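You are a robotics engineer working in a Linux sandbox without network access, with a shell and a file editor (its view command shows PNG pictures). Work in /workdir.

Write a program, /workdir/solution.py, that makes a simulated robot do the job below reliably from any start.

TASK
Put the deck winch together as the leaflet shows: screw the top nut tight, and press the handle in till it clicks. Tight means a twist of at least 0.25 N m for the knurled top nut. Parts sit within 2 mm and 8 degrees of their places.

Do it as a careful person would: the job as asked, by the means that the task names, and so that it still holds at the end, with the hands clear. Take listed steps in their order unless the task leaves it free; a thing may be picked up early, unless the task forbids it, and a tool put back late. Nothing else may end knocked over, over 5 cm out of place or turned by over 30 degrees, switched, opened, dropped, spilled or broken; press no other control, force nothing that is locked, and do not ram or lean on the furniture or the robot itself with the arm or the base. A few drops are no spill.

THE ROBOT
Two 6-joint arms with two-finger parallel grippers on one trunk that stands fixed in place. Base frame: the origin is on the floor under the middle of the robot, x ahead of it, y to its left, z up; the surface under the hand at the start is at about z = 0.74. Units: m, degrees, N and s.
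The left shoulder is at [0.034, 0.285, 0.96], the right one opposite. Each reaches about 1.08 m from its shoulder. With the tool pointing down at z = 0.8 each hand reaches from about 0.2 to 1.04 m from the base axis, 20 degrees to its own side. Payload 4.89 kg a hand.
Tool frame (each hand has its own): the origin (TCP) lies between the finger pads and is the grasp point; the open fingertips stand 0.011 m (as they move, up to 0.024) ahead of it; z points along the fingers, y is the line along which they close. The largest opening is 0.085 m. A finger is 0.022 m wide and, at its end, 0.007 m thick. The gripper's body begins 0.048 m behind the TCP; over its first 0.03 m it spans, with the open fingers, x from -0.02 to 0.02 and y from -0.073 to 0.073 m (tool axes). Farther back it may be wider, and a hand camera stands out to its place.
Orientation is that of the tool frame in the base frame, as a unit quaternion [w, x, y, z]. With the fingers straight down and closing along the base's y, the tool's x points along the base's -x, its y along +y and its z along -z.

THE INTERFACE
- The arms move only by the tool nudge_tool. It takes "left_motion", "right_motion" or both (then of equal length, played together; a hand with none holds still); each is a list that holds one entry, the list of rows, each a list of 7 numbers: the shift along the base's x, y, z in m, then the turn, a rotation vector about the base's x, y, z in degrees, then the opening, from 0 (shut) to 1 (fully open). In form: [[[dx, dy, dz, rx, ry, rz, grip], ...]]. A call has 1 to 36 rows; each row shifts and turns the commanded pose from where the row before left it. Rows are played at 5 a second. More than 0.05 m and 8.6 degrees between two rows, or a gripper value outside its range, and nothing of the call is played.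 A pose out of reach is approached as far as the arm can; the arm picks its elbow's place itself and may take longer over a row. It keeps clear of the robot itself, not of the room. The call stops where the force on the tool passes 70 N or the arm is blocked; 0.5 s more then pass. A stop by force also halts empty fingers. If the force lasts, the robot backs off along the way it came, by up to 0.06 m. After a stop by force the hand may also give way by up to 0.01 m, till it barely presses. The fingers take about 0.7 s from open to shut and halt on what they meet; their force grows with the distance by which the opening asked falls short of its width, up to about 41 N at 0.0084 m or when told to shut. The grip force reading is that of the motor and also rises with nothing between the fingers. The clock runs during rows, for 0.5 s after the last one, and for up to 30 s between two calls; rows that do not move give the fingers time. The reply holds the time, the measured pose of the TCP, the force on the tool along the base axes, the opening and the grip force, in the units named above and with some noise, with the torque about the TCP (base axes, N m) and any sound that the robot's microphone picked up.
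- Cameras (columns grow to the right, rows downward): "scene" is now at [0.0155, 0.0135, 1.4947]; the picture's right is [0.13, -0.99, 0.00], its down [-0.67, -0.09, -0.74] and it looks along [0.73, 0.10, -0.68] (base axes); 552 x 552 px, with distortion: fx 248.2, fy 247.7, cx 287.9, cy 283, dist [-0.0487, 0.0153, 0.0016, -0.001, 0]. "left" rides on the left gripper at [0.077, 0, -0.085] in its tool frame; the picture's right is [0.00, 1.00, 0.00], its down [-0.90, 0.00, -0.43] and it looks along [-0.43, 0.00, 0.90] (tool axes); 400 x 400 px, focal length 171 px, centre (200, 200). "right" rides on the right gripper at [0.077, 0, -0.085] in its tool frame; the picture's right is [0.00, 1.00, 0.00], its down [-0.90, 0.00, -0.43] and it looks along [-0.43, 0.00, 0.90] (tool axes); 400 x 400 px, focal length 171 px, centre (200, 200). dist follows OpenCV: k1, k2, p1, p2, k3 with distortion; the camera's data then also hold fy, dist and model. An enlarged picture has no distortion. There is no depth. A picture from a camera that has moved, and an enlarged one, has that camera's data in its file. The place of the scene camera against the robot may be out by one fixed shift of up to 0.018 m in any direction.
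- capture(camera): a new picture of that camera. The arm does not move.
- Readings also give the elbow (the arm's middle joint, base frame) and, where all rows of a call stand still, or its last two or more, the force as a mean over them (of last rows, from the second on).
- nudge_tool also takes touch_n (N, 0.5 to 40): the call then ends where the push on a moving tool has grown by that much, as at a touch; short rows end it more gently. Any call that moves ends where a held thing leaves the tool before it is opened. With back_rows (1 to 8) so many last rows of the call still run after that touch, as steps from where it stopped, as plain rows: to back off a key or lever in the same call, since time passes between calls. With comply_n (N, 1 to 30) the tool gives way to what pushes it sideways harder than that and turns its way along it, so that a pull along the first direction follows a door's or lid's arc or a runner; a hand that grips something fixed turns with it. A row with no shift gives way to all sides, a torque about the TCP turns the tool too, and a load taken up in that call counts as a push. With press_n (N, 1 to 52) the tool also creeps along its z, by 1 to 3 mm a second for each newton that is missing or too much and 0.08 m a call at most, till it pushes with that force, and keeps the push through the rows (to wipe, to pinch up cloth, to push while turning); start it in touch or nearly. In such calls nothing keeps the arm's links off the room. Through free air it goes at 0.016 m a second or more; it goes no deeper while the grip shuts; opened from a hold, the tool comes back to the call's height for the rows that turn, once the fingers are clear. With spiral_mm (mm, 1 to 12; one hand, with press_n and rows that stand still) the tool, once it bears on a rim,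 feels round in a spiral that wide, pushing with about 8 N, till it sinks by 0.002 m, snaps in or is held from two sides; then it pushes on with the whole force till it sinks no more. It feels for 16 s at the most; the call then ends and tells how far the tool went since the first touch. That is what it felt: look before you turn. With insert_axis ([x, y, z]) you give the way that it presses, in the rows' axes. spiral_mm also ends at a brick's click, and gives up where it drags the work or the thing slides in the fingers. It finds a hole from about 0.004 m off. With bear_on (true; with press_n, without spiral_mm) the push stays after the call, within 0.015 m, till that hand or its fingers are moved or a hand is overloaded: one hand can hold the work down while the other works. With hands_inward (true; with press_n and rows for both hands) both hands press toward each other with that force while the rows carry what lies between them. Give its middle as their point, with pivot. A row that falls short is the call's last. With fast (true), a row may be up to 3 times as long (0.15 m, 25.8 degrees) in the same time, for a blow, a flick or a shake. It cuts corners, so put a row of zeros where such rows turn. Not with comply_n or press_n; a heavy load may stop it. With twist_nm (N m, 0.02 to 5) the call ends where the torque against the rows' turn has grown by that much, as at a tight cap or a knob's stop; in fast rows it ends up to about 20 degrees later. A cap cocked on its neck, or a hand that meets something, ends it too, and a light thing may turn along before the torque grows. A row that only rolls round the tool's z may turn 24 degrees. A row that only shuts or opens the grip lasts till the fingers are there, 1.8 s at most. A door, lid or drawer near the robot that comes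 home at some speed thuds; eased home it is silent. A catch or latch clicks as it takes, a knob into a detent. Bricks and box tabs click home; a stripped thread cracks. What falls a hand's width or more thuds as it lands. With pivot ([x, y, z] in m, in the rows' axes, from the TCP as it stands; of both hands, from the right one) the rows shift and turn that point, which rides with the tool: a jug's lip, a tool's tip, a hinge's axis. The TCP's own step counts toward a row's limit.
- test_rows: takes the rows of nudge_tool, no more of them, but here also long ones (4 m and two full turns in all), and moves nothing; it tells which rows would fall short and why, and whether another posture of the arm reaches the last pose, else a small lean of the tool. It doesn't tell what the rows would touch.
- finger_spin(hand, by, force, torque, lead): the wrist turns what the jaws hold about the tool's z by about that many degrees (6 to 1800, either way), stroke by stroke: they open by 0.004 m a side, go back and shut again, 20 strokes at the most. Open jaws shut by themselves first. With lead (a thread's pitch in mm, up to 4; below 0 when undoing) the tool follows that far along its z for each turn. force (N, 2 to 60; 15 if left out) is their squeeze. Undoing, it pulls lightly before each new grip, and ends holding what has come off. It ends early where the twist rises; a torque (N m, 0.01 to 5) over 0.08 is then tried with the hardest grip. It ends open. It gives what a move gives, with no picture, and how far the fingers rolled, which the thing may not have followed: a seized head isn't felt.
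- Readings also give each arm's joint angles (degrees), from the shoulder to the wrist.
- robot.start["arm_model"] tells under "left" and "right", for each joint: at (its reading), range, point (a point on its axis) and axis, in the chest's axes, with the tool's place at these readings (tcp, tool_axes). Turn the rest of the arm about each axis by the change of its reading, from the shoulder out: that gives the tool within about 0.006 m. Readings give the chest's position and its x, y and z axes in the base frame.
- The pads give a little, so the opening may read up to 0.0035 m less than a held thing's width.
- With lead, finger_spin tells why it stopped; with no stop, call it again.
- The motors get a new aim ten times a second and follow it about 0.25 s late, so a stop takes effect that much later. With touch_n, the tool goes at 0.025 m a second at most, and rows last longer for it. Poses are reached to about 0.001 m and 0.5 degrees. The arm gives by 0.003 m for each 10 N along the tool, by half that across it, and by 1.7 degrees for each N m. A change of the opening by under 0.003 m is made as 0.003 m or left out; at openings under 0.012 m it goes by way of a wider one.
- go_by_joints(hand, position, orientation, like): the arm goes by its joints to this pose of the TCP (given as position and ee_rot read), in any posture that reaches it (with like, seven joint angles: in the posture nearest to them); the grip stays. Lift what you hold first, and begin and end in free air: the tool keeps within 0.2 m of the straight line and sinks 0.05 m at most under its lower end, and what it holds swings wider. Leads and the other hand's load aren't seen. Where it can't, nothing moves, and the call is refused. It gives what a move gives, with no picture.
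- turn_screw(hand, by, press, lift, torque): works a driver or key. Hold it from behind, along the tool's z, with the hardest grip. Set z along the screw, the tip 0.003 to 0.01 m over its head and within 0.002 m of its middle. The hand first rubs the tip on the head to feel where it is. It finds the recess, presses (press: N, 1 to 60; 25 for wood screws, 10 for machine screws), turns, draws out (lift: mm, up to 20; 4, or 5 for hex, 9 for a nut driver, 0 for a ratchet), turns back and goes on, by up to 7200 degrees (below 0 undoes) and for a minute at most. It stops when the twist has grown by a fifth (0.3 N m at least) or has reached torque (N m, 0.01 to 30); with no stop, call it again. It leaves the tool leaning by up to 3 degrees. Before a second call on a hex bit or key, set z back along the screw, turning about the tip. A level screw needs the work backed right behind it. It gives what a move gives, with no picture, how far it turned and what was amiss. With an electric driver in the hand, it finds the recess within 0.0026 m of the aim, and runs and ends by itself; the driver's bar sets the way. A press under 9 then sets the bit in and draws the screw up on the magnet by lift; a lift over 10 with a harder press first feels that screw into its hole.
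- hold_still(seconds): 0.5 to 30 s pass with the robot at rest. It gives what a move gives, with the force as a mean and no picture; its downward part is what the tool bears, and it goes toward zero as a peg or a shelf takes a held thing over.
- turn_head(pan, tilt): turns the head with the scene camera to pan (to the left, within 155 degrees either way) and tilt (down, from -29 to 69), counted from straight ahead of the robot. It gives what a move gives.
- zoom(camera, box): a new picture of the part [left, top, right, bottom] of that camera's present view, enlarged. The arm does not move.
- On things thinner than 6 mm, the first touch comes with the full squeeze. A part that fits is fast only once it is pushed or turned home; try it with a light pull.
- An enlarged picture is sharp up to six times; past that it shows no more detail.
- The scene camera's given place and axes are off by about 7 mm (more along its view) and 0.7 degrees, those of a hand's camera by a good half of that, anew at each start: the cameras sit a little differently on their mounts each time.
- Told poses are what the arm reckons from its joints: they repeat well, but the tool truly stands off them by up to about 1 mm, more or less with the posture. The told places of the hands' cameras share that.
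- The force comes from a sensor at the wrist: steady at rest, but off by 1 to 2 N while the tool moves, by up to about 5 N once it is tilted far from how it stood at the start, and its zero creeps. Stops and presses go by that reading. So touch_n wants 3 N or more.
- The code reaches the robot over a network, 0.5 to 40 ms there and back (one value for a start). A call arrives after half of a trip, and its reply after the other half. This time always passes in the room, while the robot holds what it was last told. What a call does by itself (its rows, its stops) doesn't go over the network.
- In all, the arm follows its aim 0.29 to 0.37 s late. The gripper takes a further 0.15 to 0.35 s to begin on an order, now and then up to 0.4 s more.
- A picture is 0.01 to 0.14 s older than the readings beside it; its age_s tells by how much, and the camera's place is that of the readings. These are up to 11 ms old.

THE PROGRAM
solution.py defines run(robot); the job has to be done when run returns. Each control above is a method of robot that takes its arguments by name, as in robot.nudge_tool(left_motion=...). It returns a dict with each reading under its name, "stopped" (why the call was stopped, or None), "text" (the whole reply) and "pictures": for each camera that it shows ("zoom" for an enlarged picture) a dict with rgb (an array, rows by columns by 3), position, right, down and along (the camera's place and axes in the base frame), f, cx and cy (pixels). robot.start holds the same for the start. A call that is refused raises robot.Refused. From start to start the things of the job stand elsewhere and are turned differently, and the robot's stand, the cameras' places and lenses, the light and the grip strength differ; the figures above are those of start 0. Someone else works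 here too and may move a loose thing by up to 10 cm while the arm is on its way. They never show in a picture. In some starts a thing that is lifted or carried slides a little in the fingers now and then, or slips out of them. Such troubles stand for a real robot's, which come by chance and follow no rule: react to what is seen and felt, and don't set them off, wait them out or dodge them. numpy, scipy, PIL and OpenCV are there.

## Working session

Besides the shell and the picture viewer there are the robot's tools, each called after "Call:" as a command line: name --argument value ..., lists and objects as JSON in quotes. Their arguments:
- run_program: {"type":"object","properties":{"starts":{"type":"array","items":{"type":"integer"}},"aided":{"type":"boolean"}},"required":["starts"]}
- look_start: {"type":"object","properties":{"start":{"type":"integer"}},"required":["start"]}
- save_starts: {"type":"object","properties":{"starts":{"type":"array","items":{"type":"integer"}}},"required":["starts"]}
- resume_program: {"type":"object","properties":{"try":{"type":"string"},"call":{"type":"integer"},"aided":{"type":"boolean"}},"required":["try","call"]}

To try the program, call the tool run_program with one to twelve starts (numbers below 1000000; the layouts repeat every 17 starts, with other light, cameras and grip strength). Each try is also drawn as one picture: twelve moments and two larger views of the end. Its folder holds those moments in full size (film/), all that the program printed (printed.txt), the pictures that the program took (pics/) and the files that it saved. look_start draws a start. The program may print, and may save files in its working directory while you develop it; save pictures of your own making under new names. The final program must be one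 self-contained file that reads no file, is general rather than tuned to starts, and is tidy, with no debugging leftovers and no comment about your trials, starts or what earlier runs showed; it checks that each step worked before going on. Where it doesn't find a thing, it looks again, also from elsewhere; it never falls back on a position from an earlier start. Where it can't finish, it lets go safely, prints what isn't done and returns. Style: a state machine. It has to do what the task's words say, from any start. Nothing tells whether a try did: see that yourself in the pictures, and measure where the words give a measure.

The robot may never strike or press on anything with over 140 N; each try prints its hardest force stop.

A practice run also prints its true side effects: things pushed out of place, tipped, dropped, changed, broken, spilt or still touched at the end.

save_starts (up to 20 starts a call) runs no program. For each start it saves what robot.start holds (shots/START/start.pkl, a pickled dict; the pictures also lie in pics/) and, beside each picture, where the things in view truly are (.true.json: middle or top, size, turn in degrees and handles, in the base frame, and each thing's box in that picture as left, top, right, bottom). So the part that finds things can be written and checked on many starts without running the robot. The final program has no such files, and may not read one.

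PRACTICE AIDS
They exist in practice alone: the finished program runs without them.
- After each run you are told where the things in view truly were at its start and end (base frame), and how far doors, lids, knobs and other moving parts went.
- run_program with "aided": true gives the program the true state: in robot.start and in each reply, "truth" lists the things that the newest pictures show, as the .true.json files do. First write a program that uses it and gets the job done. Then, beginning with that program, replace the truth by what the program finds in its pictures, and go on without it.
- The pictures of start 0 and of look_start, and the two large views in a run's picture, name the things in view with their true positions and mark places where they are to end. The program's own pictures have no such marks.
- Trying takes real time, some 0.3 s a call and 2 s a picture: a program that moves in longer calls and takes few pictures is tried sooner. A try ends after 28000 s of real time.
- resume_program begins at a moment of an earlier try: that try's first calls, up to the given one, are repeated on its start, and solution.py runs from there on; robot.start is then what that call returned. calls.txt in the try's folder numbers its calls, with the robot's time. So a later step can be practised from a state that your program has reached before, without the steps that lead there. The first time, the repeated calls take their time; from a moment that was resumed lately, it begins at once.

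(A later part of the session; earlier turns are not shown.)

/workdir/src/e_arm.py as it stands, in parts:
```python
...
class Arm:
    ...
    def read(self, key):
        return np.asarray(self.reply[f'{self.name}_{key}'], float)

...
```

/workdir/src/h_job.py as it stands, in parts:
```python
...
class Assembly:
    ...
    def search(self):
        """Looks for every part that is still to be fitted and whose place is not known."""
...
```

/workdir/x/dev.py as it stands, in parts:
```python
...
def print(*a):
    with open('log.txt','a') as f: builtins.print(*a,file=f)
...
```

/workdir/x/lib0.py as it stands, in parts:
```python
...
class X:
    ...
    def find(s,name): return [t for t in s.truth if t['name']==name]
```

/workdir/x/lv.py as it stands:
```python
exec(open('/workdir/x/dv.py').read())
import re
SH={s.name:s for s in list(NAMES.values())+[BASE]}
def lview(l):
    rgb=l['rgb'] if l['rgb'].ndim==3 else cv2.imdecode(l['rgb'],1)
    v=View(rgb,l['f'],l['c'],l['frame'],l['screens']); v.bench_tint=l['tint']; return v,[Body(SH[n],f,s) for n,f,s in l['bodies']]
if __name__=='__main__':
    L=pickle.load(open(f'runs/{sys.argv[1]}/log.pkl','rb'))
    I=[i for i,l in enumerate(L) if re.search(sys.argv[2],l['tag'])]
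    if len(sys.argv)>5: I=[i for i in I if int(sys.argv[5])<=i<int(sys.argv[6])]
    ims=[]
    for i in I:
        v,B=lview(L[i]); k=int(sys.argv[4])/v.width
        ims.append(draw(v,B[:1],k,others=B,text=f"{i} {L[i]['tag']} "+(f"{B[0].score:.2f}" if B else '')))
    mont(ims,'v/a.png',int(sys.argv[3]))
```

Call:
run_program --starts '[45,46,47,48,49,50,51]' --aided true

```text
start 45: the program ran to its end; ended at 1783 s after 605 calls; force stops 0; side effects: none; picture: runs/030_start45/film.png
truly, at the start (base frame, m): gear axle middle [0.747, 0.296, 0.754], turned -11.0 degrees; winch gear middle [0.638, 0.029, 0.747], turned -119.0 degrees; roller bearing middle [0.992, -0.056, 0.751], turned -144.0 degrees; winch gear middle [0.798, 0.337, 0.747], turned 178.0 degrees; winch pawl middle [0.627, -0.285, 0.75], turned 111.0 degrees; roller bearing middle [0.875, -0.172, 0.751], turned -9.0 degrees; thrust washer middle [0.842, 0.221, 0.763], turned -91.0 degrees; bearing spacer middle [0.958, 0.026, 0.746], turned -180.0 degrees; winch drum middle [0.761, -0.459, 0.784], turned 175.0 degrees; top ring middle [0.838, 0.129, 0.765], turned -91.0 degrees; knurled top nut middle [0.55, 0.167, 0.746], turned 176.0 degrees; winch handle middle [0.726, -0.155, 0.755], turned 141.0 degrees; winch parts board middle [0.793, 0.17, 0.753], turned -91.0 degrees
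truly, at the end (base frame, m): winch gear middle [0.79, -0.083, 0.781], turned -69.0 degrees; winch gear middle [0.79, -0.018, 0.781], turned 111.0 degrees; winch pawl middle [0.757, -0.046, 0.774], turned 90.0 degrees; roller bearing middle [0.79, -0.05, 0.84], turned -2.0 degrees; thrust washer middle [0.79, -0.05, 0.792], turned -132.0 degrees; bearing spacer middle [0.79, -0.05, 0.823], turned 179.0 degrees; winch drum middle [0.79, -0.05, 0.809], turned -163.0 degrees; top ring middle [0.79, -0.05, 0.857], turned -105.0 degrees; knurled top nut middle [0.79, -0.05, 0.867], turned -155.0 degrees; winch handle middle [0.79, -0.127, 0.908], turned -90.0 degrees
truly, parts that move: anchor down button slides from 0 (shut) to 3 (open) mm: -0 at the start, -0 to -0 on the way, -0 at the end
left 0

start 46: the program ran to its end; ended at 1802 s after 652 calls; force stops 0; side effects: winch bearing1 on the floor; picture: runs/030_start46/film.png
truly, at the start (base frame, m): gear axle middle [0.528, 0.162, 0.754], turned -73.0 degrees; winch gear middle [0.511, 0.09, 0.747], turned 6.0 degrees; winch pawl middle [0.678, -0.137, 0.75], turned -60.0 degrees; roller bearing middle [0.574, -0.163, 0.751], turned 108.0 degrees; gear axle middle [0.525, -0.096, 0.754], turned 34.0 degrees; winch gear middle [0.501, 0.207, 0.747], turned -40.0 degrees; winch pawl middle [0.5, 0.04, 0.75], turned 136.0 degrees; roller bearing middle [0.497, -0.007, 0.751], turned -81.0 degrees; thrust washer middle [0.708, 0.267, 0.763], turned -90.0 degrees; bearing spacer middle [0.841, -0.017, 0.746], turned 70.0 degrees; winch drum middle [0.536, -0.385, 0.784], turned 38.0 degrees; top ring middle [0.705, 0.175, 0.765], turned -90.0 degrees; knurled top nut middle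 [0.776, -0.013, 0.746], turned -105.0 degrees; winch handle middle [0.699, -0.411, 0.755], turned -106.0 degrees; winch parts board middle [0.66, 0.215, 0.753], turned -90.0 degrees; handle rest middle [0.714, -0.295, 0.754], turned -103.0 degrees
truly, at the end (base frame, m): gear axle middle [0.64, 0.032, 0.778], turned -137.0 degrees; winch gear middle [0.64, 0.031, 0.781], turned -100.0 degrees; winch pawl middle [0.607, 0.004, 0.774], turned 90.0 degrees; roller bearing middle [0.639, 0.0, 0.806], turned 119.0 degrees; gear axle middle [0.64, -0.032, 0.778], turned 94.0 degrees; winch gear middle [0.64, -0.032, 0.781], turned -9.0 degrees; winch pawl middle [0.673, -0.004, 0.774], turned -90.0 degrees; roller bearing middle [0.056, 0.257, 0.011], turned 130.0 degrees; thrust washer middle [0.64, 0.0, 0.792], turned -126.0 degrees; bearing spacer middle [0.64, 0.0, 0.823], turned 80.0 degrees; winch drum middle [0.536, -0.385, 0.784], turned 38.0 degrees; top ring middle [0.705, 0.175, 0.765], turned -90.0 degrees; knurled top nut middle [0.776, -0.013, 0.746], turned -105.0 degrees; winch handle middle [0.699, -0.411, 0.755], turned -106.0 degrees
truly, parts that move: anchor down button slides from 0 (shut) to 3 (open) mm: -0 at the start, -0 to -0 on the way, -0 at the end
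left 5

start 47: the program ran to its end; ended at 1380 s after 481 calls; force stops 0; side effects: none; picture: runs/030_start47/film.png
truly, at the start (base frame, m): gear axle middle [0.447, 0.09, 0.754], turned -62.0 degrees; winch gear middle [0.454, 0.034, 0.747], turned -76.0 degrees; winch pawl middle [0.84, -0.051, 0.75], turned 92.0 degrees; roller bearing middle [0.663, -0.4, 0.751], turned 4.0 degrees; gear axle middle [0.725, 0.29, 0.754], turned 125.0 degrees; winch gear middle [0.755, 0.363, 0.747], turned 86.0 degrees; winch pawl middle [0.813, -0.135, 0.75], turned -87.0 degrees; roller bearing middle [0.764, -0.198, 0.751], turned 89.0 degrees; thrust washer middle [0.758, 0.217, 0.763], turned -90.0 degrees; bearing spacer middle [0.898, -0.017, 0.746], turned -110.0 degrees; winch drum middle [0.56, -0.207, 0.784], turned -88.0 degrees; top ring middle [0.755, 0.125, 0.765], turned -90.0 degrees; knurled top nut middle [0.617, 0.342, 0.746], turned -96.0 degrees; winch handle middle [0.61, -0.028, 0.755], turned 97.0 degrees; winch parts board middle [0.71, 0.165, 0.753], turned -90.0 degrees; leaflet middle [0.891, 0.31, 0.873], turned 90.0 degrees
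truly, at the end (base frame, m): gear axle middle [0.69, -0.018, 0.778], turned -116.0 degrees; winch gear middle [0.69, -0.019, 0.781], turned 111.0 degrees; winch pawl middle [0.723, -0.054, 0.774], turned -89.0 degrees; gear axle middle [0.69, -0.082, 0.778], turned -168.0 degrees; winch gear middle [0.69, -0.082, 0.781], turned -158.0 degrees; winch pawl middle [0.657, -0.046, 0.774], turned 90.0 degrees; roller bearing middle [0.69, -0.05, 0.806], turned 95.0 degrees; thrust washer middle [0.69, -0.05, 0.792], turned -123.0 degrees; winch drum middle [0.69, -0.05, 0.809], turned -73.0 degrees; top ring middle [0.69, -0.05, 0.857], turned -116.0 degrees; knurled top nut middle [0.69, -0.05, 0.867], turned -114.0 degrees; winch handle middle [0.69, -0.127, 0.908], turned -90.0 degrees
truly, parts that move: anchor down button slides from 0 (shut) to 3 (open) mm: -0 at the start, -0 to -0 on the way, -0 at the end
left 0

start 48: the program ran to its end; ended at 1476 s after 530 calls; force stops 0; side effects: none; picture: runs/030_start48/film.png
truly, at the start (base frame, m): gear axle middle [0.782, 0.248, 0.754], turned -166.0 degrees; winch gear middle [0.681, 0.315, 0.747], turned 140.0 degrees; winch pawl middle [0.621, 0.134, 0.75], turned -131.0 degrees; roller bearing middle [0.551, -0.274, 0.751], turned -85.0 degrees; gear axle middle [0.598, -0.158, 0.754], turned -147.0 degrees; winch gear middle [0.545, 0.133, 0.747], turned 127.0 degrees; winch pawl middle [0.612, 0.038, 0.75], turned 34.0 degrees; roller bearing middle [0.572, -0.095, 0.751], turned 84.0 degrees; thrust washer middle [0.808, 0.167, 0.763], turned -90.0 degrees; bearing spacer middle [0.672, -0.292, 0.746], turned 110.0 degrees; winch drum middle [0.692, -0.422, 0.784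], turned 80.0 degrees; top ring middle [0.805, 0.075, 0.765], turned -90.0 degrees; knurled top nut middle [0.717, 0.165, 0.758], turned 137.0 degrees; winch handle middle [0.82, -0.399, 0.797], turned -95.0 degrees; handle rest middle [0.82, -0.397, 0.754], turned -95.0 degrees
truly, at the end (base frame, m): winch gear middle [0.74, -0.132, 0.781], turned -159.0 degrees; winch pawl middle [0.707, -0.095, 0.774], turned 90.0 degrees; roller bearing middle [0.74, -0.1, 0.84], turned -111.0 degrees; gear axle middle [0.74, -0.132, 0.778], turned -108.0 degrees; winch gear middle [0.74, -0.068, 0.781], turned 81.0 degrees; winch pawl middle [0.773, -0.104, 0.774], turned -90.0 degrees; roller bearing middle [0.74, -0.1, 0.806], turned 88.0 degrees; thrust washer middle [0.74, -0.1, 0.792], turned -140.0 degrees; bearing spacer middle [0.74, -0.1, 0.823], turned 123.0 degrees; winch drum middle [0.74, -0.1, 0.809], turned 100.0 degrees; top ring middle [0.74, -0.1, 0.857], turned -99.0 degrees; knurled top nut middle [0.74, -0.1, 0.867], turned 166.0 degrees; winch handle middle [0.74, -0.177, 0.908], turned -90.0 degrees
truly, parts that move: anchor down button slides from 0 (shut) to 3 (open) mm: -0 at the start, -0 to -0 on the way, -0 at the end
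left 0

start 49: the program ran to its end; ended at 1574 s after 560 calls; force stops 0; side effects: none; picture: runs/030_start49/film.png
truly, at the start (base frame, m): winch gear middle [0.494, 0.163, 0.747], turned 56.0 degrees; winch pawl middle [0.695, -0.263, 0.75], turned -77.0 degrees; roller bearing middle [0.432, -0.076, 0.751], turned -57.0 degrees; gear axle middle [0.567, -0.213, 0.754], turned 44.0 degrees; winch gear middle [0.727, 0.335, 0.747], turned 85.0 degrees; winch pawl middle [0.774, -0.039, 0.75], turned 50.0 degrees; roller bearing middle [0.611, -0.355, 0.751], turned -24.0 degrees; thrust washer middle [0.722, 0.153, 0.763], turned -91.0 degrees; bearing spacer middle [0.8, -0.097, 0.746], turned 79.0 degrees; winch drum middle [0.54, -0.519, 0.784], turned -175.0 degrees; top ring middle [0.718, 0.061, 0.765], turned -91.0 degrees; knurled top nut middle [0.869, -0.141, 0.746], turned 137.0 degrees; winch handle middle [0.578, -0.105, 0.755], turned 98.0 degrees; winch parts board middle [0.673, 0.102, 0.753], turned -91.0 degrees; handle rest middle [0.775, -0.46, 0.754], turned -90.0 degrees; leaflet middle [0.928, -0.448, 0.873], turned -93.0 degrees
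truly, at the end (base frame, m): winch gear middle [0.69, -0.118, 0.781], turned -2.0 degrees; winch pawl middle [0.657, -0.146, 0.774], turned 90.0 degrees; roller bearing middle [0.69, -0.15, 0.806], turned -39.0 degrees; gear axle middle [0.69, -0.118, 0.778], turned -120.0 degrees; winch gear middle [0.69, -0.182, 0.781], turned 80.0 degrees; winch pawl middle [0.723, -0.155, 0.774], turned -90.0 degrees; roller bearing middle [0.69, -0.15, 0.84], turned -9.0 degrees; thrust washer middle [0.69, -0.15, 0.792], turned -126.0 degrees; winch drum middle [0.69, -0.15, 0.809], turned -131.0 degrees; top ring middle [0.69, -0.15, 0.857], turned -103.0 degrees; knurled top nut middle [0.69, -0.15, 0.867], turned 56.0 degrees; winch handle middle [0.691, -0.227, 0.908], turned -89.0 degrees
truly, parts that move: anchor down button slides from 0 (shut) to 3 (open) mm: -0 at the start, -0 to -0 on the way, -0 at the end
left 0

start 50: the program ran to its end; ended at 1330 s after 474 calls; force stops 0; side effects: none; picture: runs/030_start50/film.png
truly, at the start (base frame, m): gear axle middle [0.494, 0.099, 0.754], turned 1.0 degrees; winch gear middle [0.551, 0.249, 0.747], turned 151.0 degrees; winch pawl middle [0.537, -0.084, 0.75], turned -72.0 degrees; roller bearing middle [0.563, -0.155, 0.751], turned 153.0 degrees; gear axle middle [0.594, 0.064, 0.754], turned 148.0 degrees; winch gear middle [0.51, -0.025, 0.747], turned -170.0 degrees; winch pawl middle [0.655, -0.336, 0.75], turned 130.0 degrees; roller bearing middle [0.835, -0.098, 0.751], turned 97.0 degrees; thrust washer middle [0.758, 0.117, 0.763], turned -90.0 degrees; bearing spacer middle [0.624, -0.469, 0.746], turned 66.0 degrees; winch drum middle [0.528, -0.272, 0.784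], turned 30.0 degrees; top ring middle [0.755, 0.025, 0.765], turned -90.0 degrees; knurled top nut middle [0.614, -0.006, 0.754], turned 79.0 degrees; winch handle middle [0.783, -0.376, 0.792], turned -76.0 degrees; winch parts board middle [0.71, 0.065, 0.753], turned -90.0 degrees; handle rest middle [0.775, -0.46, 0.754], turned -90.0 degrees
truly, at the end (base frame, m): winch gear middle [0.69, -0.118, 0.781], turned 81.0 degrees; roller bearing middle [0.69, -0.15, 0.806], turned 25.0 degrees; winch gear middle [0.69, -0.182, 0.781], turned -129.0 degrees; winch pawl middle [0.723, -0.155, 0.774], turned -90.0 degrees; roller bearing middle [0.69, -0.15, 0.84], turned 70.0 degrees; thrust washer middle [0.69, -0.15, 0.792], turned -125.0 degrees; bearing spacer middle [0.69, -0.15, 0.823], turned 106.0 degrees; winch drum middle [0.691, -0.15, 0.809], turned 49.0 degrees; top ring middle [0.69, -0.15, 0.857], turned -95.0 degrees; knurled top nut middle [0.69, -0.15, 0.867], turned 140.0 degrees; winch handle middle [0.69, -0.227, 0.908], turned -90.0 degrees
left 0

start 51: the program ran to its end; ended at 1702 s after 586 calls; force stops 0; side effects: none; picture: runs/030_start51/film.png
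truly, at the start (base frame, m): gear axle middle [0.672, 0.081, 0.754], turned 74.0 degrees; winch gear middle [0.614, 0.266, 0.747], turned -126.0 degrees; winch pawl middle [0.665, 0.044, 0.75], turned 99.0 degrees; roller bearing middle [0.726, -0.145, 0.751], turned 110.0 degrees; gear axle middle [0.685, -0.032, 0.754], turned -62.0 degrees; winch gear middle [0.803, 0.405, 0.747], turned -32.0 degrees; winch pawl middle [0.79, -0.22, 0.75], turned -3.0 degrees; roller bearing middle [0.999, 0.055, 0.751], turned 39.0 degrees; thrust washer middle [0.858, 0.267, 0.763], turned -90.0 degrees; bearing spacer middle [0.76, -0.261, 0.746], turned -3.0 degrees; winch drum middle [0.581, -0.243, 0.784], turned 33.0 degrees; top ring middle [0.855, 0.175, 0.765], turned -90.0 degrees; knurled top nut middle [0.796, 0.086, 0.755], turned -40.0 degrees; winch handle middle [0.89, -0.088, 0.757], turned 83.0 degrees; winch parts board middle [0.81, 0.215, 0.753], turned -90.0 degrees
truly, at the end (base frame, m): gear axle middle [0.79, -0.032, 0.778], turned 118.0 degrees; winch gear middle [0.79, 0.032, 0.781], turned 175.0 degrees; winch pawl middle [0.823, -0.005, 0.774], turned -91.0 degrees; roller bearing middle [0.79, 0.0, 0.806], turned 133.0 degrees; gear axle middle [0.79, 0.032, 0.778], turned -110.0 degrees; winch gear middle [0.79, -0.032, 0.781], turned 80.0 degrees; winch pawl middle [0.757, 0.005, 0.774], turned 90.0 degrees; roller bearing middle [0.79, 0.0, 0.84], turned 47.0 degrees; thrust washer middle [0.79, 0.0, 0.792], turned -137.0 degrees; bearing spacer middle [0.79, 0.0, 0.823], turned 13.0 degrees; winch drum middle [0.79, -0.001, 0.809], turned 65.0 degrees; top ring middle [0.79, 0.0, 0.857], turned -97.0 degrees; knurled top nut middle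 [0.79, 0.0, 0.867], turned 58.0 degrees; winch handle middle [0.745, -0.057, 0.817], turned 176.0 degrees; winch parts board middle [0.81, 0.215, 0.753], turned -90.0 degrees; handle rest middle [0.875, -0.31, 0.754], turned -90.0 degrees
truly, parts that move: anchor down button slides from 0 (shut) to 3 (open) mm: -0 at the start, -0 to -0 on the way, -0 at the end
asps or GRASPS[part.shape], key=lambda grasp: grasp.cost), clutter):
                                        ~~~~~~^^^^^^^^^^^^^^^^^^^^^^^^^^^^^^^^^^^^^^^^^^^^^^^^^^^^^^^^^^^^
  File "solution.py", line 1480, in makeshifts
    ends = points[:, 1].min(), points[:, 1].max()
           ~~~~~~~~~~~~~~~~^^
    return umr_minimum(a, axis, None, out, keepdims, initial, where)
ValueError: zero-size array to reduction operation minimum which has no identity

left 1
```

```bash
cd /workdir; for s in 45 46 47 48 49 50 51; do echo "== $s"; grep "CHAOS\|DROP\|Setback\|make_room" runs/030_start$s/log.txt | grep -v "slipped out" | cut -c1-150; done; grep -n "handle" runs/030_start51/log.txt | head -3; tail -75 runs/030_start51/log.txt | cut -c1-190
```

```text
== 45
   CHAOS gear axle [839.  10. 847.]
Setback: the fingers did not close on the gear axle.
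Setback: the gear axle is not where it was seen.
   CHAOS pawl [786.  -1. 906.]
   CHAOS drum [ 807. -273.  877.]
== 46
Setback: the gear has moved.
Setback: the gear is not where it was seen.
   CHAOS roller bearing [640.  -0. 910.]
Setback: no roller bearing is in sight.
Setback: no roller bearing is in sight.
Setback: no roller bearing is in sight.
Setback: no roller bearing is in sight.
== 47
   CHAOS gear [690. -18. 824.]
[163 t425 r469 c75] make_room gear
   CHAOS gear [716.  -3. 836.]
== 48
   CHAOS gear axle [ 675. -147.  805.]
   CHAOS pawl [682.  -8. 857.]
   DROP 261 stopped in row 3 (right hand): the held  [0.4609, 0.4736, 1.1287] [0.6137, 0.1287, 0.8703] 0.0245 0.0053
   DROP 277 stopped in row 6 (left hand): the held t [0.5498, 0.1692, 0.8121] [0.4617, -0.4735, 1.1276] 0.0048 0.0053
   DROP 398 stopped in row 13 (left hand): the held  [0.6812, -0.1469, 0.9329] [0.4609, -0.4735, 1.1276] 0.0235 0.0413
== 49
Setback: the fingers did not close on the gear.
Setback: the gear is not where it was seen.
   CHAOS gear [ 689.  259. 1045.]
   CHAOS pawl [ 740. -131.  840.]
   CHAOS bearing spacer [ 706. -140.  905.]
   CHAOS top nut [ 770. -145.  852.]
   DROP 476 stopped in row 6 (right hand): the held  [0.4615, 0.4742, 1.1286] [0.8056, -0.1451, 0.8151] 0.0655 0.0281
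== 50
   CHAOS roller bearing [ 598. -153.  860.]
   CHAOS roller bearing [ 739. -131.  913.]
   CHAOS top nut [661. -63. 843.]
Setback: the left arm was stopped on its way: the arm fell short.
== 51
   CHAOS gear [796. 169. 928.]
   CHAOS pawl [757.   4. 807.]
   DROP 252 stopped in row 7 (left hand): the held t [0.62, -0.0184, 0.8123] [0.4607, -0.4737, 1.1277] 0.0057 0.0049
   DROP 309 stopped in row 4 (left hand): the held t [0.7808, 0.0123, 0.8785] [0.4614, -0.474, 1.1281] 0.0308 0.0243
   CHAOS top ring [801.  31. 903.]
   DROP 491 stopped in row 6 (right hand): the held  [0.461, 0.4735, 1.1279] [0.8689, -0.103, 0.8255] 0.06 0.0
   DROP 521 stopped in row 4 (right hand): the held  [0.4609, 0.4735, 1.1279] [0.4609, 0.0341, 0.864] 0.06 0.0141
Setback: the handle is not where it was seen.
[586 t1702 r1883 c286] make_room handle
  File "solution.py", line 1916, in make_room
10:   known handle rest 0.92 [ 875.4 -310.5  754. ] yaw -90 tilt 0 err [ 0.4 -0.5  0. ] tt 0
23:   known handle 0.95 [891.  -88.5 757.7] yaw 83 tilt 98 err [ 1.  -0.5  0.7] tt 103
322:[480 t1339 r1373 c137] locate handle
   DROP 491 stopped in row 6 (right hand): the held  [0.461, 0.4735, 1.1279] [0.8689, -0.103, 0.8255] 0.06 0.0
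Setback: the handle slipped out of the hand.
[491 t1380 r1413 c149] recover handle
[491 t1380 r1413 c149] search handle
   known handle 0.92 [893.4 -91.6 757.6] yaw 83 tilt 97 err [ 1.4 -1.6  0.6] tt 102
[495 t1391 r1431 c157] locate handle
   study handle 0.89 [892.6 -90.5 756.5] yaw 84 tilt 101 err [ 0.6 -0.5 -0.5] tt 102
[499 t1398 r1450 c168] approach handle
   plan right pick lean 18 put lean 18 w 12.0 cost 0.48 0.34 0.08 goal 3.8 handle 0.89 [540.   -0.  756.4] yaw 174 tilt 101
[502 t1414 r1466 c168] grasp handle
   503 touch_=6 [-0.11 -0.2   0.38  0.2  -0.15 -0.18] F [ 0.8 -0.8  0.8] M [0.07 0.12 0.02] w 28.1 0.1 
[505 t1422 r1475 c168] carry handle
[506 t1429 r1486 c169] set_down handle
   507 touch_=4 [ 0.63 -0.31  5.69 -0.19 -0.23  0.02] F [ 0.6 -0.7 -0.8] M [ 0.09  0.01 -0.02] w 12.2 51.4 
   508 touch_=4 [ 0.63 -0.21  0.09 -0.16 -0.1   0.12] F [ 0.  -0.9  1.8] M [0.22 0.1  0.03] w 12.2 51.8 ['stopped in row 9 (right hand): TOUCH']
[510 t1437 r1495 c169] locate handle
   study handle 0.88 [539.6  -1.6 753.7] yaw 175 tilt 90 err [ 0.6  0.4 -1.3] tt 88
[514 t1444 r1505 c171] approach handle
   plan right pick lean 55 put lean 35 w 26.4 cost 1.18 0.25 0.01 goal 1.3 handle 0.00 [752.1  66.6 907.5] yaw 120 tilt 0
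[517 t1455 r1516 c171] grasp handle
   518 touch_=6 [-0.16 -0.19  0.46  0.06 -0.15 -0.08] F [-0.9 -0.4  0.6] M [ 0.14 -0.07  0.16] w 42.2 0.1 
[520 t1462 r1524 c171] carry handle
   DROP 521 stopped in row 4 (right hand): the held  [0.4609, 0.4735, 1.1279] [0.4609, 0.0341, 0.864] 0.06 0.0141
Setback: the handle slipped out of the hand.
[521 t1464 r1526 c172] recover handle
[521 t1464 r1526 c172] search handle
   known handle 0.96 [536.   23.5 754. ] yaw 179 tilt 91 err [-0.  -0.5 -1. ] tt 88
[525 t1474 r1543 c179] locate handle
   study handle 0.88 [535.9  23.8 753.6] yaw 179 tilt 90 err [-0.1 -0.2 -1.4] tt 88
[530 t1489 r1560 c181] approach handle
   plan right pick lean 55 put lean 35 w 26.4 cost 1.18 0.26 0.20 goal 1.3 handle 0.00 [724.1  38.5 907.5] yaw 150 tilt 0
[534 t1505 r1574 c181] grasp handle
   535 touch_=6 [ 0.83 -0.12 -0.55 -0.24  0.05 -0.22] F [-1.   0.  -0.1] M [ 0.01 -0.07  0.18] w 42.2 0.0 
[537 t1512 r1583 c181] carry handle
[538 t1520 r1594 c182] gauge handle
   gauged 0.74 [ 1.23 -0.1   0.58  0.46 -1.91  0.42] err [ 0.9  0.2 -0.8] tt 2
[546 t1541 r1627 c185] carry handle
[547 t1544 r1631 c185] insert handle
   548 touch_=4 [ 0.23 -0.29 19.99 -0.02  0.14 -0.16] F [ 0.4 -0.7 -0.5] M [0.03 0.23 0.04] w 26.2 51.8 
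   549 touch_=4 [-0.47  0.01 14.99 -0.01 -0.44  0.02] F [ 0.1 -0.2  2.4] M [-0.18 -0.08  0.06] w 26.2 52.3 
   550 touch_=4 [-0.87  0.11 11.39 -0.05 -0.59 -0.02] F [ 0.7 -1.1 -0.5] M [0.07 0.26 0.08] w 27.0 51.8 ['stopped in row 4 (right hand): TOUCH']
   551 press_=9 spiral=2 [ -4.     1.41 -19.49  -4.86 -10.37  -0.12] F [-0.1 -0.2  0.9] M [-0.09 -0.01  0.02] w 27.0 52.2 ['the right tool went since the first touch: [-0.0028, 0.0009, -0.02
[553 t1559 r1652 c185] locate handle
   study None err [-20.9  95.5  90.5] tt 90
Setback: the handle is not where it was seen.
[557 t1572 r1673 c194] search handle
   study None err [ 12.6  31.7 -24.1] tt 90
   known handle 0.72 [630.6 -35.8 756.7] yaw -14 tilt 110 err [-114.4   21.2  -60.3] tt 90
[582 t1693 r1844 c256] locate handle
   study handle 0.97 [778.  -57.5 754.8] yaw 177 tilt 94 err [ 33.   -0.5 -62.2] tt 90
[586 t1702 r1883 c286] make_room handle
Traceback (most recent call last):
  File "solution.py", line 2266, in run
    try: job.run()
         ~~~~~~~^^
  File "solution.py", line 1837, in run
    state = state() if turns <= MOST_TURNS else self.finish()
            ~~~~~^^
  File "solution.py", line 2177, in g
    r=f(self,*a,**k)
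  File "solution.py", line 1916, in make_room
    if transfer := body and planner(bench, body):
                            ~~~~~~~^^^^^^^^^^^^^
  File "solution.py", line 1712, in plan_rescue
    return best_transfer(clutter, part, as_it_lies(part, spot + 3 * MM * Z), makeshifts(part))
  File "solution.py", line 1650, in best_transfer
    for grasp, arm in itertools.product(sorted(grasps or GRASPS[part.shape], key=lambda grasp: grasp.cost), clutter):
                                        ~~~~~~^^^^^^^^^^^^^^^^^^^^^^^^^^^^^^^^^^^^^^^^^^^^^^^^^^^^^^^^^^^^
  File "solution.py", line 1480, in makeshifts
    ends = points[:, 1].min(), points[:, 1].max()
           ~~~~~~~~~~~~~~~~^^
ValueError: zero-size array to reduction operation minimum which has no identity
```

```bash
cd /workdir && grep "^   551" runs/030_start51/log.txt; python - <<'EOF'
import glob,re
for f in sorted(glob.glob('runs/0[123]*/log.txt')):
    T=open(f).read().split('\n'); plan=g=''
    for i,l in enumerate(T):
        if l.startswith('   plan'): plan=re.sub(r'cost.*goal \S+','',l)[8:52]+' '+l[-16:]
        if l.startswith('   gauged'): g=l[10:14]+' '+l[l.find('err'):]
        if l.endswith('insert handle'):
            R=[]
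            for m in T[i+1:]:
                if not m.startswith('   '): break
                v=re.search(r'\[([^\]]*)\]',m)
                if v and ('TOUCH' in m or 'spiral' in m): x=v.group(1).split(); R.append(('S' if 'spiral' in m else 'T')+x[2])
            print(f[5:17],plan,'|',g,'|',*R)
EOF
```

```text
   551 press_=9 spiral=2 [ -4.     1.41 -19.49  -4.86 -10.37  -0.12] F [-0.1 -0.2  0.9] M [-0.09 -0.01  0.02] w 27.0 52.2 ['the right tool went since the first touch: [-0.0028, 0.0009, -0.0274]', 'stopped in row 4 (right hand): it sank and bears again, or is held from two sides']
012_start14/ right pick lean 0 put lean 0 w 20.5   8 0.20 goal 0.0  | 0.67 err [ 0.7 -0.4  0.1] tt 0 | T2.25
013_start1/l right pick lean 0 put lean 0 w 20.5   5 0.20 goal 0.0  | 0.67 err [0.6 0.6 0.9] tt 3 | T3.21
013_start2/l right pick lean 0 put lean 0 w 20.5   8 0.14 goal 0.0  | 0.63 err [-0.6  0.3  0.1] tt 0 | T1.9
013_start4/l right pick lean 0 put lean 0 w 20.5   8 0.15 goal 0.0  | 0.65 err [1.2 0.4 0.6] tt 0 | T7.76
013_start6/l right pick lean 0 put lean 0 w 20.5   7 0.35 goal 0.0  | 0.63 err [0.8 0.3 0.7] tt 0 | T2.33
013_start9/l right pick lean 0 put lean 0 w 20.5   7 0.21 goal 0.0  | 0.68 err [0.3 1.1 0.8] tt 0 | T1.76
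014_start0/l right pick lean 54 put lean 35 w 26.4   0 0.07 goal 0.0  | 0.71 err [ 0.4  0.1 -0.1] tt 2 | T13.42 S-2.58
014_start10/ right pick lean 55 put lean 35 w 26.4  handl ] yaw 120 tilt 0 | 0.76 err [ 1.1 -0.3 -0.3] tt 2 | T1.13
014_start11/ right pick lean 55 put lean 35 w 26.4  handl ] yaw 120 tilt 0 | 0.80 err [ 1.  -0.3 -0. ] tt 2 | T0.73
014_start15/ right pick lean 43 put lean 46 w 26.4  handl ] yaw 120 tilt 0 | 0.77 err [ 0.7  0.2 -1.2] tt 1 | T0.78
014_start3/l right pick lean 11 put lean 0 w 26.4   8 0.03 goal 0.0  | 0.73 err [-0.3  1.5  0.5] tt 0 | T1.8
014_start7/l right pick lean 8 put lean 0 w 20.5   8 0.16 goal 0.0  | 0.68 err [-0.2 -0.   0.5] tt 0 | T1.61
015_start12/ right pick lean 45 put lean 46 w 26.4   9 0.06 goal 0.0  | 0.68 err [-0.1  0.3 -0. ] tt 7 | T0.58
015_start13/ right pick lean 45 put lean 46 w 26.4   8 0.32 goal 0.0  | 0.68 err [ 0.1  0.9 -0.2] tt 3 | T1.72
015_start15/ right pick lean 34 put lean 55 w 26.4  handl 5] yaw 90 tilt 0 | 0.82 err [ 0.6 -0.  -0.1] tt 1 | T0.74
015_start16/ right pick lean 8 put lean 0 w 20.5   3 0.17 goal 0.0  | 0.64 err [0.4 1.  0.7] tt 0 | T1.87
015_start5/l left pick lean 57 put lean 35 w 26.4  handle 5] yaw 90 tilt 0 | 0.68 err [-0.5  0.2  0.5] tt 4 | T1.56
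015_start8/l right pick lean 9 put lean 10 w 20.5   6 0.19 goal 0.0  | 0.73 err [ 0.1 -0.1  0.1] tt 0 | T15.46 S1.25 T1.35
017_start18/ right pick lean 0 put lean 0 w 20.5   5 0.20 goal 0.0  | 0.68 err [0.1 0.7 0.3] tt 1 | T2.18
017_start19/ right pick lean 0 put lean 0 w 20.5   8 0.14 goal 0.0  | 0.63 err [-0.1 -0.3  0.7] tt 0 | T1.67
017_start23/ right pick lean 0 put lean 0 w 20.5   7 0.34 goal 0.0  | 0.69 err [ 0.1 -0.5  0.1] tt 0 | T1.7
017_start26/ right pick lean 0 put lean 0 w 20.5   7 0.21 goal 0.0  | 0.61 err [-0.1  0.4  0.1] tt 1 | T1.69
018_start24/ right pick lean 10 put lean 0 w 26.4   2 0.01 goal 0.0  | 0.72 err [0.1 0.1 0.7] tt 0 | T2.02
018_start28/ right pick lean 53 put lean 35 w 26.4  handl ] yaw 120 tilt 0 | 0.80 err [ 0.7  0.6 -1.1] tt 0 | T0.1
018_start30/ right pick lean 45 put lean 46 w 26.4   8 0.32 goal 0.0  | 0.71 err [ 0.5 -0.6  0.3] tt 7 | T1.2
023_start102 right pick lean 58 put lean 35 w 26.4  handl ] yaw 120 tilt 0 | 0.76   | T0.82
023_start103 right pick lean 0 put lean 0 w 20.5   5 0.20 goal 0.0  | 0.67   | T1.96
023_start104 right pick lean 0 put lean 0 w 20.5   8 0.14 goal 0.0  | 0.64   | T12.88 S1.48 T1.48
023_start105 right pick lean 11 put lean 0 w 26.4   8 0.03 goal 0.0  | 0.71   | T14.45 S0.55
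023_start106 right pick lean 0 put lean 0 w 20.5   8 0.15 goal 0.0  | 0.69   | T2.08
024_start40/ right pick lean 0 put lean 0 w 20.5   7 0.34 goal 0.0  | 0.72 err [0.2 0.4 1.2] tt 0 | T2.06
024_start43/ right pick lean 0 put lean 0 w 20.5   7 0.21 goal 0.0  | 0.69 err [0.9 0.6 0.6] tt 0 | T2.2
025_start107 left pick lean 53 put lean 35 w 26.4  handle 5] yaw 90 tilt 0 | 0.69   | T0.83
025_start108 right pick lean 0 put lean 0 w 20.5   7 0.34 goal 0.0  | 0.68   | T2.27
025_start109 right pick lean 10 put lean 0 w 26.4   2 0.01 goal 0.0  | 0.73   | T12.31 S1.21 T1.51
025_start111 right pick lean 1 put lean 0 w 20.5   7 0.21 goal 0.0  | 0.68   | T2.06
025_start112 right pick lean 55 put lean 35 w 26.4  handl ] yaw 120 tilt 0 | 0.82   | T0.48
025_start113 right pick lean 53 put lean 35 w 26.4  handl ] yaw 120 tilt 0 | 0.79   | T0.39
025_start114 right pick lean 42 put lean 46 w 26.4   7 0.06 goal 0.0  | 0.71   | T2.14
025_start115 right pick lean 44 put lean 46 w 26.4   7 0.32 goal 0.0  | 0.73   | T1.38
025_start116 right pick lean 0 put lean 0 w 20.5   8 0.20 goal 0.0  | 0.69   | T2.25
025_start117 right pick lean 34 put lean 55 w 26.4  handl 5] yaw 90 tilt 0 | 0.79   | T0.96
025_start118 right pick lean 8 put lean 0 w 20.5   3 0.17 goal 0.0  | 0.65   | T1.86
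027_start125 right pick lean 0 put lean 0 w 20.5   7 0.34 goal 0.0  | 0.68   | T2.5
027_start126 right pick lean 10 put lean 0 w 26.4   2 0.01 goal 0.0  | 0.75   | T2.09
028_start135 right pick lean 8 put lean 0 w 20.5   3 0.17 goal 0.0  | 0.63   | T16.52 S0.91 T1.01
028_start137 right pick lean 0 put lean 0 w 20.5   5 0.20 goal 0.0  | 0.70   | T2.47
030_start45/ right pick lean 53 put lean 35 w 26.4  handl ] yaw 120 tilt 0 | 0.80 err [ 0.8 -0.2 -0.8] tt 0 | T0.21
030_start47/ left pick lean 35 put lean 55 w 26.4  handle ] yaw 120 tilt 0 | 0.71 err [ 0.3  0.7 -0.7] tt 1 | T13.03 S-6.05
030_start48/ right pick lean 0 put lean 0 w 20.5   8 0.20 goal 0.0  | 0.71 err [0.2 0.4 0.1] tt 0 | T1.89
030_start49/ right pick lean 33 put lean 55 w 26.4  handl 5] yaw 90 tilt 0 | 0.79 err [ 0.3 -0.  -0.6] tt 0 | T0.52
030_start50/ right pick lean 8 put lean 0 w 20.5   4 0.19 goal 0.0  | 0.69 err [ 0.2 -0.2  0.9] tt 0 | T1.97
030_start51/ right pick lean 55 put lean 35 w 26.4  handl ] yaw 150 tilt 0 | 0.74 err [ 0.9  0.2 -0.8] tt 2 | T11.39 S-19.49
```

```bash
cd /workdir && cat x/sh.py | head -20; python x/sh.py 4 400 030_start51:538:12
```

```text
# python x/sh.py cols size run:call:count ...
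exec(open('x/lv.py').read().split("if __name__")[0])
ims=[]
for a in sys.argv[3:]:
    r,c,n=a.split(':'); L=pickle.load(open(f'runs/{r}/log.pkl','rb'))
    I=[i for i,l in enumerate(L) if (m:=re.search(r'#(\d+)',l['tag'])) and int(m[1])>=int(c)][:int(n)]
    for i in I:
        v,B=lview(L[i]); ims.append(draw(v,B[:1],int(sys.argv[2])/v.width,others=B,text=f"{r[-3:]} {i} {L[i]['tag']} "+(f"{B[0].score:.2f}" if B else '')))
mont(ims,'v/a.png',int(sys.argv[1]))
```

View /workdir/v/a.png

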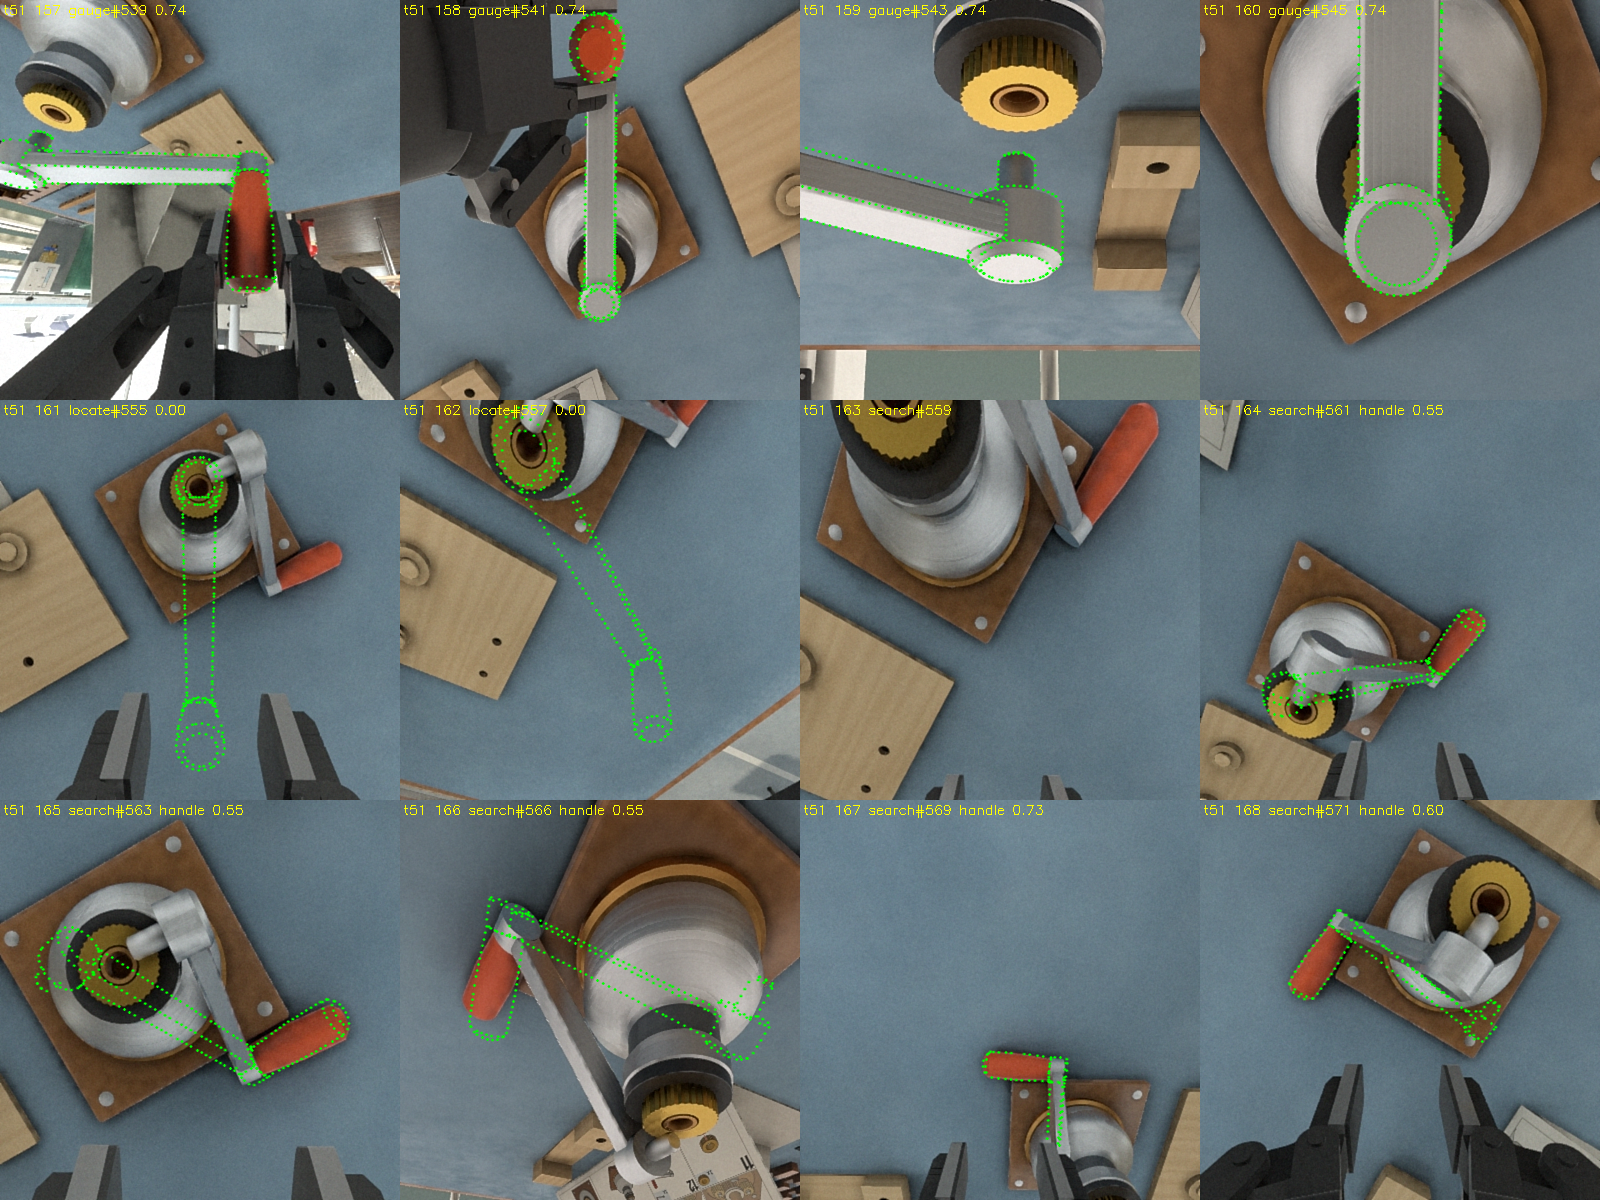

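```bash
cd /workdir && for r in 030_start47 014_start0 023_start105 025_start109 023_start104; do echo == $r; grep -A14 "insert handle" runs/$r/log.txt | cut -c1-260 | head -13; done
```

```text
== 030_start47
[445 t1279 r1333 c129] insert handle
   446 touch_=4 [ 0.38 -0.38 20.23  0.04 -0.24 -0.08] F [-1.2  0.9 -4. ] M [ 0.14 -0.31 -0.13] w 26.7 46.8 
   447 touch_=4 [-0.12 -0.08 14.63 -0.11 -0.28 -0.03] F [-1.8  0.9 -3.4] M [ 0.13 -0.36 -0.14] w 26.7 46.8 
   448 touch_=4 [-0.52  0.12 13.03  0.06 -0.12  0.09] F [-1.3  1.4 -4.4] M [ 0.17 -0.37 -0.15] w 26.7 46.8 ['stopped in row 3 (left hand): TOUCH']
   449 press_=9 spiral=2 [-1.81  2.71 -6.05 -1.46 -2.35  0.36] F [-1.  -0.3  0.7] M [ 0.29 -0.39 -0.15] w 26.7 46.5 ['the left tool went since the first touch: [-0.0016, 0.0023, -0.0059]', 'stopped in row 4 (left hand): it sank and bears again, or is held from
[451 t1295 r1349 c129] locate handle
   study handle 0.81 [651.8  16.6 908.4] yaw 120 tilt 0 err [-0.2  0.6 -0.6] tt 0
[456 t1309 r1360 c130] swing_handle handle
   459 touch_=6 [  92.93 -125.77  -38.58   14.96   57.43  -82.91] F [-0.4  0.9  2.3] M [-0.12 -0.09 -0.02] w 46.5 0.0 
   461 twist_=1 [  91.93 -124.87  -37.48  -48.92   28.22   54.94] F [ 0.2 -2.4  1.5] M [-0.13 -0.07 -0.03] w 30.0 40.0 
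[463 t1330 r1379 c130] locate handle
   study handle 0.86 [ 689.6 -126.2  909.2] yaw -90 tilt 0 err [-0.4  0.8  0.2] tt 0
[467 t1336 r1384 c131] press_handle handle
== 014_start0
[579 t1774 r1960 c252] insert handle
   580 touch_=4 [ 0.26 -0.25 20.52  0.11 -0.05  0.07] F [ 1.  -1.1  0.6] M [0.01 0.29 0.13] w 26.7 41.2 
   581 touch_=4 [ 0.46 -0.15 14.92  0.33  0.07  0.14] F [ 0.4 -1.6  0. ] M [0.11 0.17 0.17] w 26.7 40.4 
   582 touch_=4 [ 0.46 -0.65 13.42  0.22 -0.04  0.1 ] F [ 1.4 -3.3  0.6] M [0.27 0.3  0.25] w 26.7 40.3 ['stopped in row 3 (right hand): TOUCH']
   583 press_=9 spiral=2 [-0.45 -3.65 -2.58  1.67 -0.51  0.53] F [ 0.  -2.   2.4] M [0.12 0.11 0.15] w 26.4 40.3 ['the right tool went since the first touch: [-0.0007, -0.0021, -0.0145]', 'stopped in row 4 (right hand): it sank and bears again, or is held from
[585 t1787 r1973 c252] locate handle
   study handle 0.85 [790.5 -76.9 908. ] yaw -90 tilt 0 err [ 0.5  0.1 -1. ] tt 0
[589 t1797 r1980 c253] press_handle handle
   592 touch_=4 [789.72   1.19 921.18] F [ 1.4 -1.3  1.8] M [ 0.22  0.19 -0.02] w 0.0 31.0 ['stopped in row 14 (right hand): TOUCH']
   593 press_=20 [789.92   1.39 920.88] F [-2.1 -3.4 20.4] M [ 0.24  0.3  -0.02] w 0.0 31.0 
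   594 press_=35 [789.42   1.19 919.78] F [-4.5 -3.8 34.4] M [ 0.03  0.33 -0.03] w 0.0 31.2 ['heard: snap']
   595 SHORT [ 21.  53.  42.  95.  90. -69.] [  0.41   0.1  -19.3    0.     0.49   0.  ] F [ 0.6 -1.   0.9] M [ 0.17  0.07 -0.01] w 0.0 32.7 
[596 t1816 r1996 c253] locate handle
== 023_start105
[386 t1075 r1213 c94] insert handle
   387 touch_=4 [-0.13 -0.24 20.15  0.22  0.12  0.2 ] F [-0.6  0.4 -0.9] M [-0.16 -0.08  0.01] w 25.9 40.1 
   388 touch_=4 [ 0.07 -0.44 15.15  0.34  0.12  0.08] F [ 0.8  0.2 -0.8] M [-0.1   0.05 -0.06] w 25.9 40.0 
   389 touch_=4 [ 0.17 -0.14 14.45 -0.12  0.01  0.08] F [ 0.9  0.2 -2.2] M [-0.15  0.1  -0.02] w 25.9 40.3 ['stopped in row 3 (right hand): TOUCH']
   390 press_=9 spiral=2 [ 0.87 -0.94  0.55  0.34  0.13 -1.18] F [-1.3 -1.6  6.3] M [0.04 0.15 0.33] w 25.9 39.5 ['the right tool went since the first touch: [0.0009, -0.0006, -0.001]']
   391 touch_=4 [ 1.77 -1.64 -2.14  0.8   0.13 -0.95] F [-0.2 -2.1  7.9] M [0.28 0.28 0.16] w 25.9 40.0 
[393 t1105 r1248 c94] locate handle
   study handle 0.86 [741.3 -27.  908.5] yaw -89 tilt 0 
[397 t1113 r1254 c95] press_handle handle
   400 touch_=4 [739.76  51.41 920.77] F [-0.3 -0.4  0.6] M [ 0.04 -0.03  0.  ] w 0.0 29.5 ['stopped in row 15 (right hand): TOUCH']
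   401 press_=20 [739.86  51.61 920.57] F [-3.4 -0.1 19.3] M [ 0.01  0.02 -0.02] w 0.0 29.7 
   402 press_=35 [739.46  51.51 919.37] F [-6.2 -3.8 36.3] M [-0.11  0.1   0.  ] w 0.0 30.2 ['heard: snap']
   403 SHORT [ 25.  50.  47.  98.  90. -64.] [  0.2   -0.2  -19.3    0.08   0.57  -0.08] F [ 0.1  0.5 -0.8] M [-0.08  0.01 -0.03] w 0.0 30.7 
== 025_start109
[378 t1174 r2189 c167] insert handle
   379 touch_=4 [ 0.13 -0.11 20.7  -0.16  0.23 -0.26] F [-0.7  1.2 -1.3] M [-0.27 -0.11  0.  ] w 25.8 41.0 
   380 touch_=4 [-0.17 -0.11 15.21  0.41  0.23 -0.04] F [-1.1 -0.8  1.7] M [ 0.06 -0.08  0.1 ] w 25.8 40.5 
   381 touch_=4 [-0.07 -0.51 12.31 -0.05  0.23 -0.15] F [-0.5 -0.1 -2. ] M [-0.15 -0.06  0.02] w 25.8 40.8 ['stopped in row 4 (right hand): TOUCH']
   382 press_=9 spiral=2 [ 1.23 -0.01  1.21 -0.16 -0.   -0.26] F [-3.6 -5.   7.9] M [-0.3   0.03  0.24] w 25.8 41.1 ['the right tool went since the first touch: [0.0011, 0.0004, 0.0]']
   383 touch_=4 [ 1.73  0.29  1.51 -0.28 -0.   -0.03] F [-0.6 -1.7 -0.1] M [-0.3   0.03 -0.02] w 25.8 41.3 ['stopped in row 4 (right hand): TOUCH']
[385 t1205 r2226 c167] locate handle
   study handle 0.87 [ 741.3 -176.7  908.6] yaw -89 tilt 0 
[389 t1213 r2238 c168] press_handle handle
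   393 touch_=4 [740.46 -98.36 920.83] F [0.7 0.  1.5] M [-0.02  0.06  0.02] w 0.0 32.5 ['stopped in row 16 (left hand): TOUCH']
   394 press_=20 [740.36 -98.56 920.53] F [-2.   1.3 20. ] M [0.07 0.11 0.02] w 0.0 30.4 
   395 press_=35 [740.26 -98.67 920.43] F [-2.8  0.5 34.3] M [0.08 0.19 0.03] w 0.0 31.4 
   396 press_=45 [739.97 -98.47 919.33] F [-5.6  4.5 45. ] M [0.15 0.27 0.  ] w 0.0 31.4 ['heard: snap']
== 023_start104
[372 t1072 r1207 c95] insert handle
   373 touch_=4 [-0.69 -0.02 20.08  0.09 -0.22 -0.21] F [ 0.5  0.5 -1.4] M [0.   0.08 0.01] w 20.3 46.5 
   374 touch_=4 [-0.49  0.47 14.88  0.41 -0.22 -0.21] F [ 0.6  2.8 -1. ] M [ 0.21  0.05 -0.01] w 20.3 45.8 
   375 touch_=4 [-0.49  0.57 12.88  0.09 -0.22 -0.21] F [ 0.4  1.2 -2.2] M [ 0.05  0.02 -0.01] w 20.3 45.5 ['stopped in row 3 (right hand): TOUCH']
   376 press_=9 spiral=2 [-2.9  -0.03  1.48  0.18  0.17 -2.96] F [1.2 6.1 0.1] M [-0.11  0.12  0.11] w 20.3 46.0 ['the right tool went since the first touch: [-0.0025, -0.0009, -0.0013]']
   377 touch_=4 [-2.5  -0.13  1.48  0.18  0.17 -2.64] F [0.7 3.2 0.2] M [0.   0.15 0.02] w 20.3 45.6 ['stopped in row 3 (right hand): TOUCH']
[379 t1101 r1243 c95] locate handle
   study handle 0.84 [737.3 -76.8 908.9] yaw -92 tilt 0 
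[383 t1106 r1248 c96] press_handle handle
   386 touch_=4 [740.6    1.66 919.84] F [0.6 0.4 1.3] M [-0.04  0.07  0.01] w 0.0 34.9 ['stopped in row 15 (right hand): TOUCH']
   387 press_=20 [740.9    1.96 919.54] F [-2.8 -1.5 19.2] M [-0.03  0.13  0.  ] w 0.0 35.6 
   388 press_=35 [740.8    1.96 919.44] F [-5.1 -0.5 35.2] M [-0.12  0.21  0.  ] w 0.0 35.8 
   389 press_=45 [740.5    1.66 918.64] F [-7.8 -3.7 44.3] M [-0.23  0.25  0.02] w 0.0 35.6 ['heard: snap']
```

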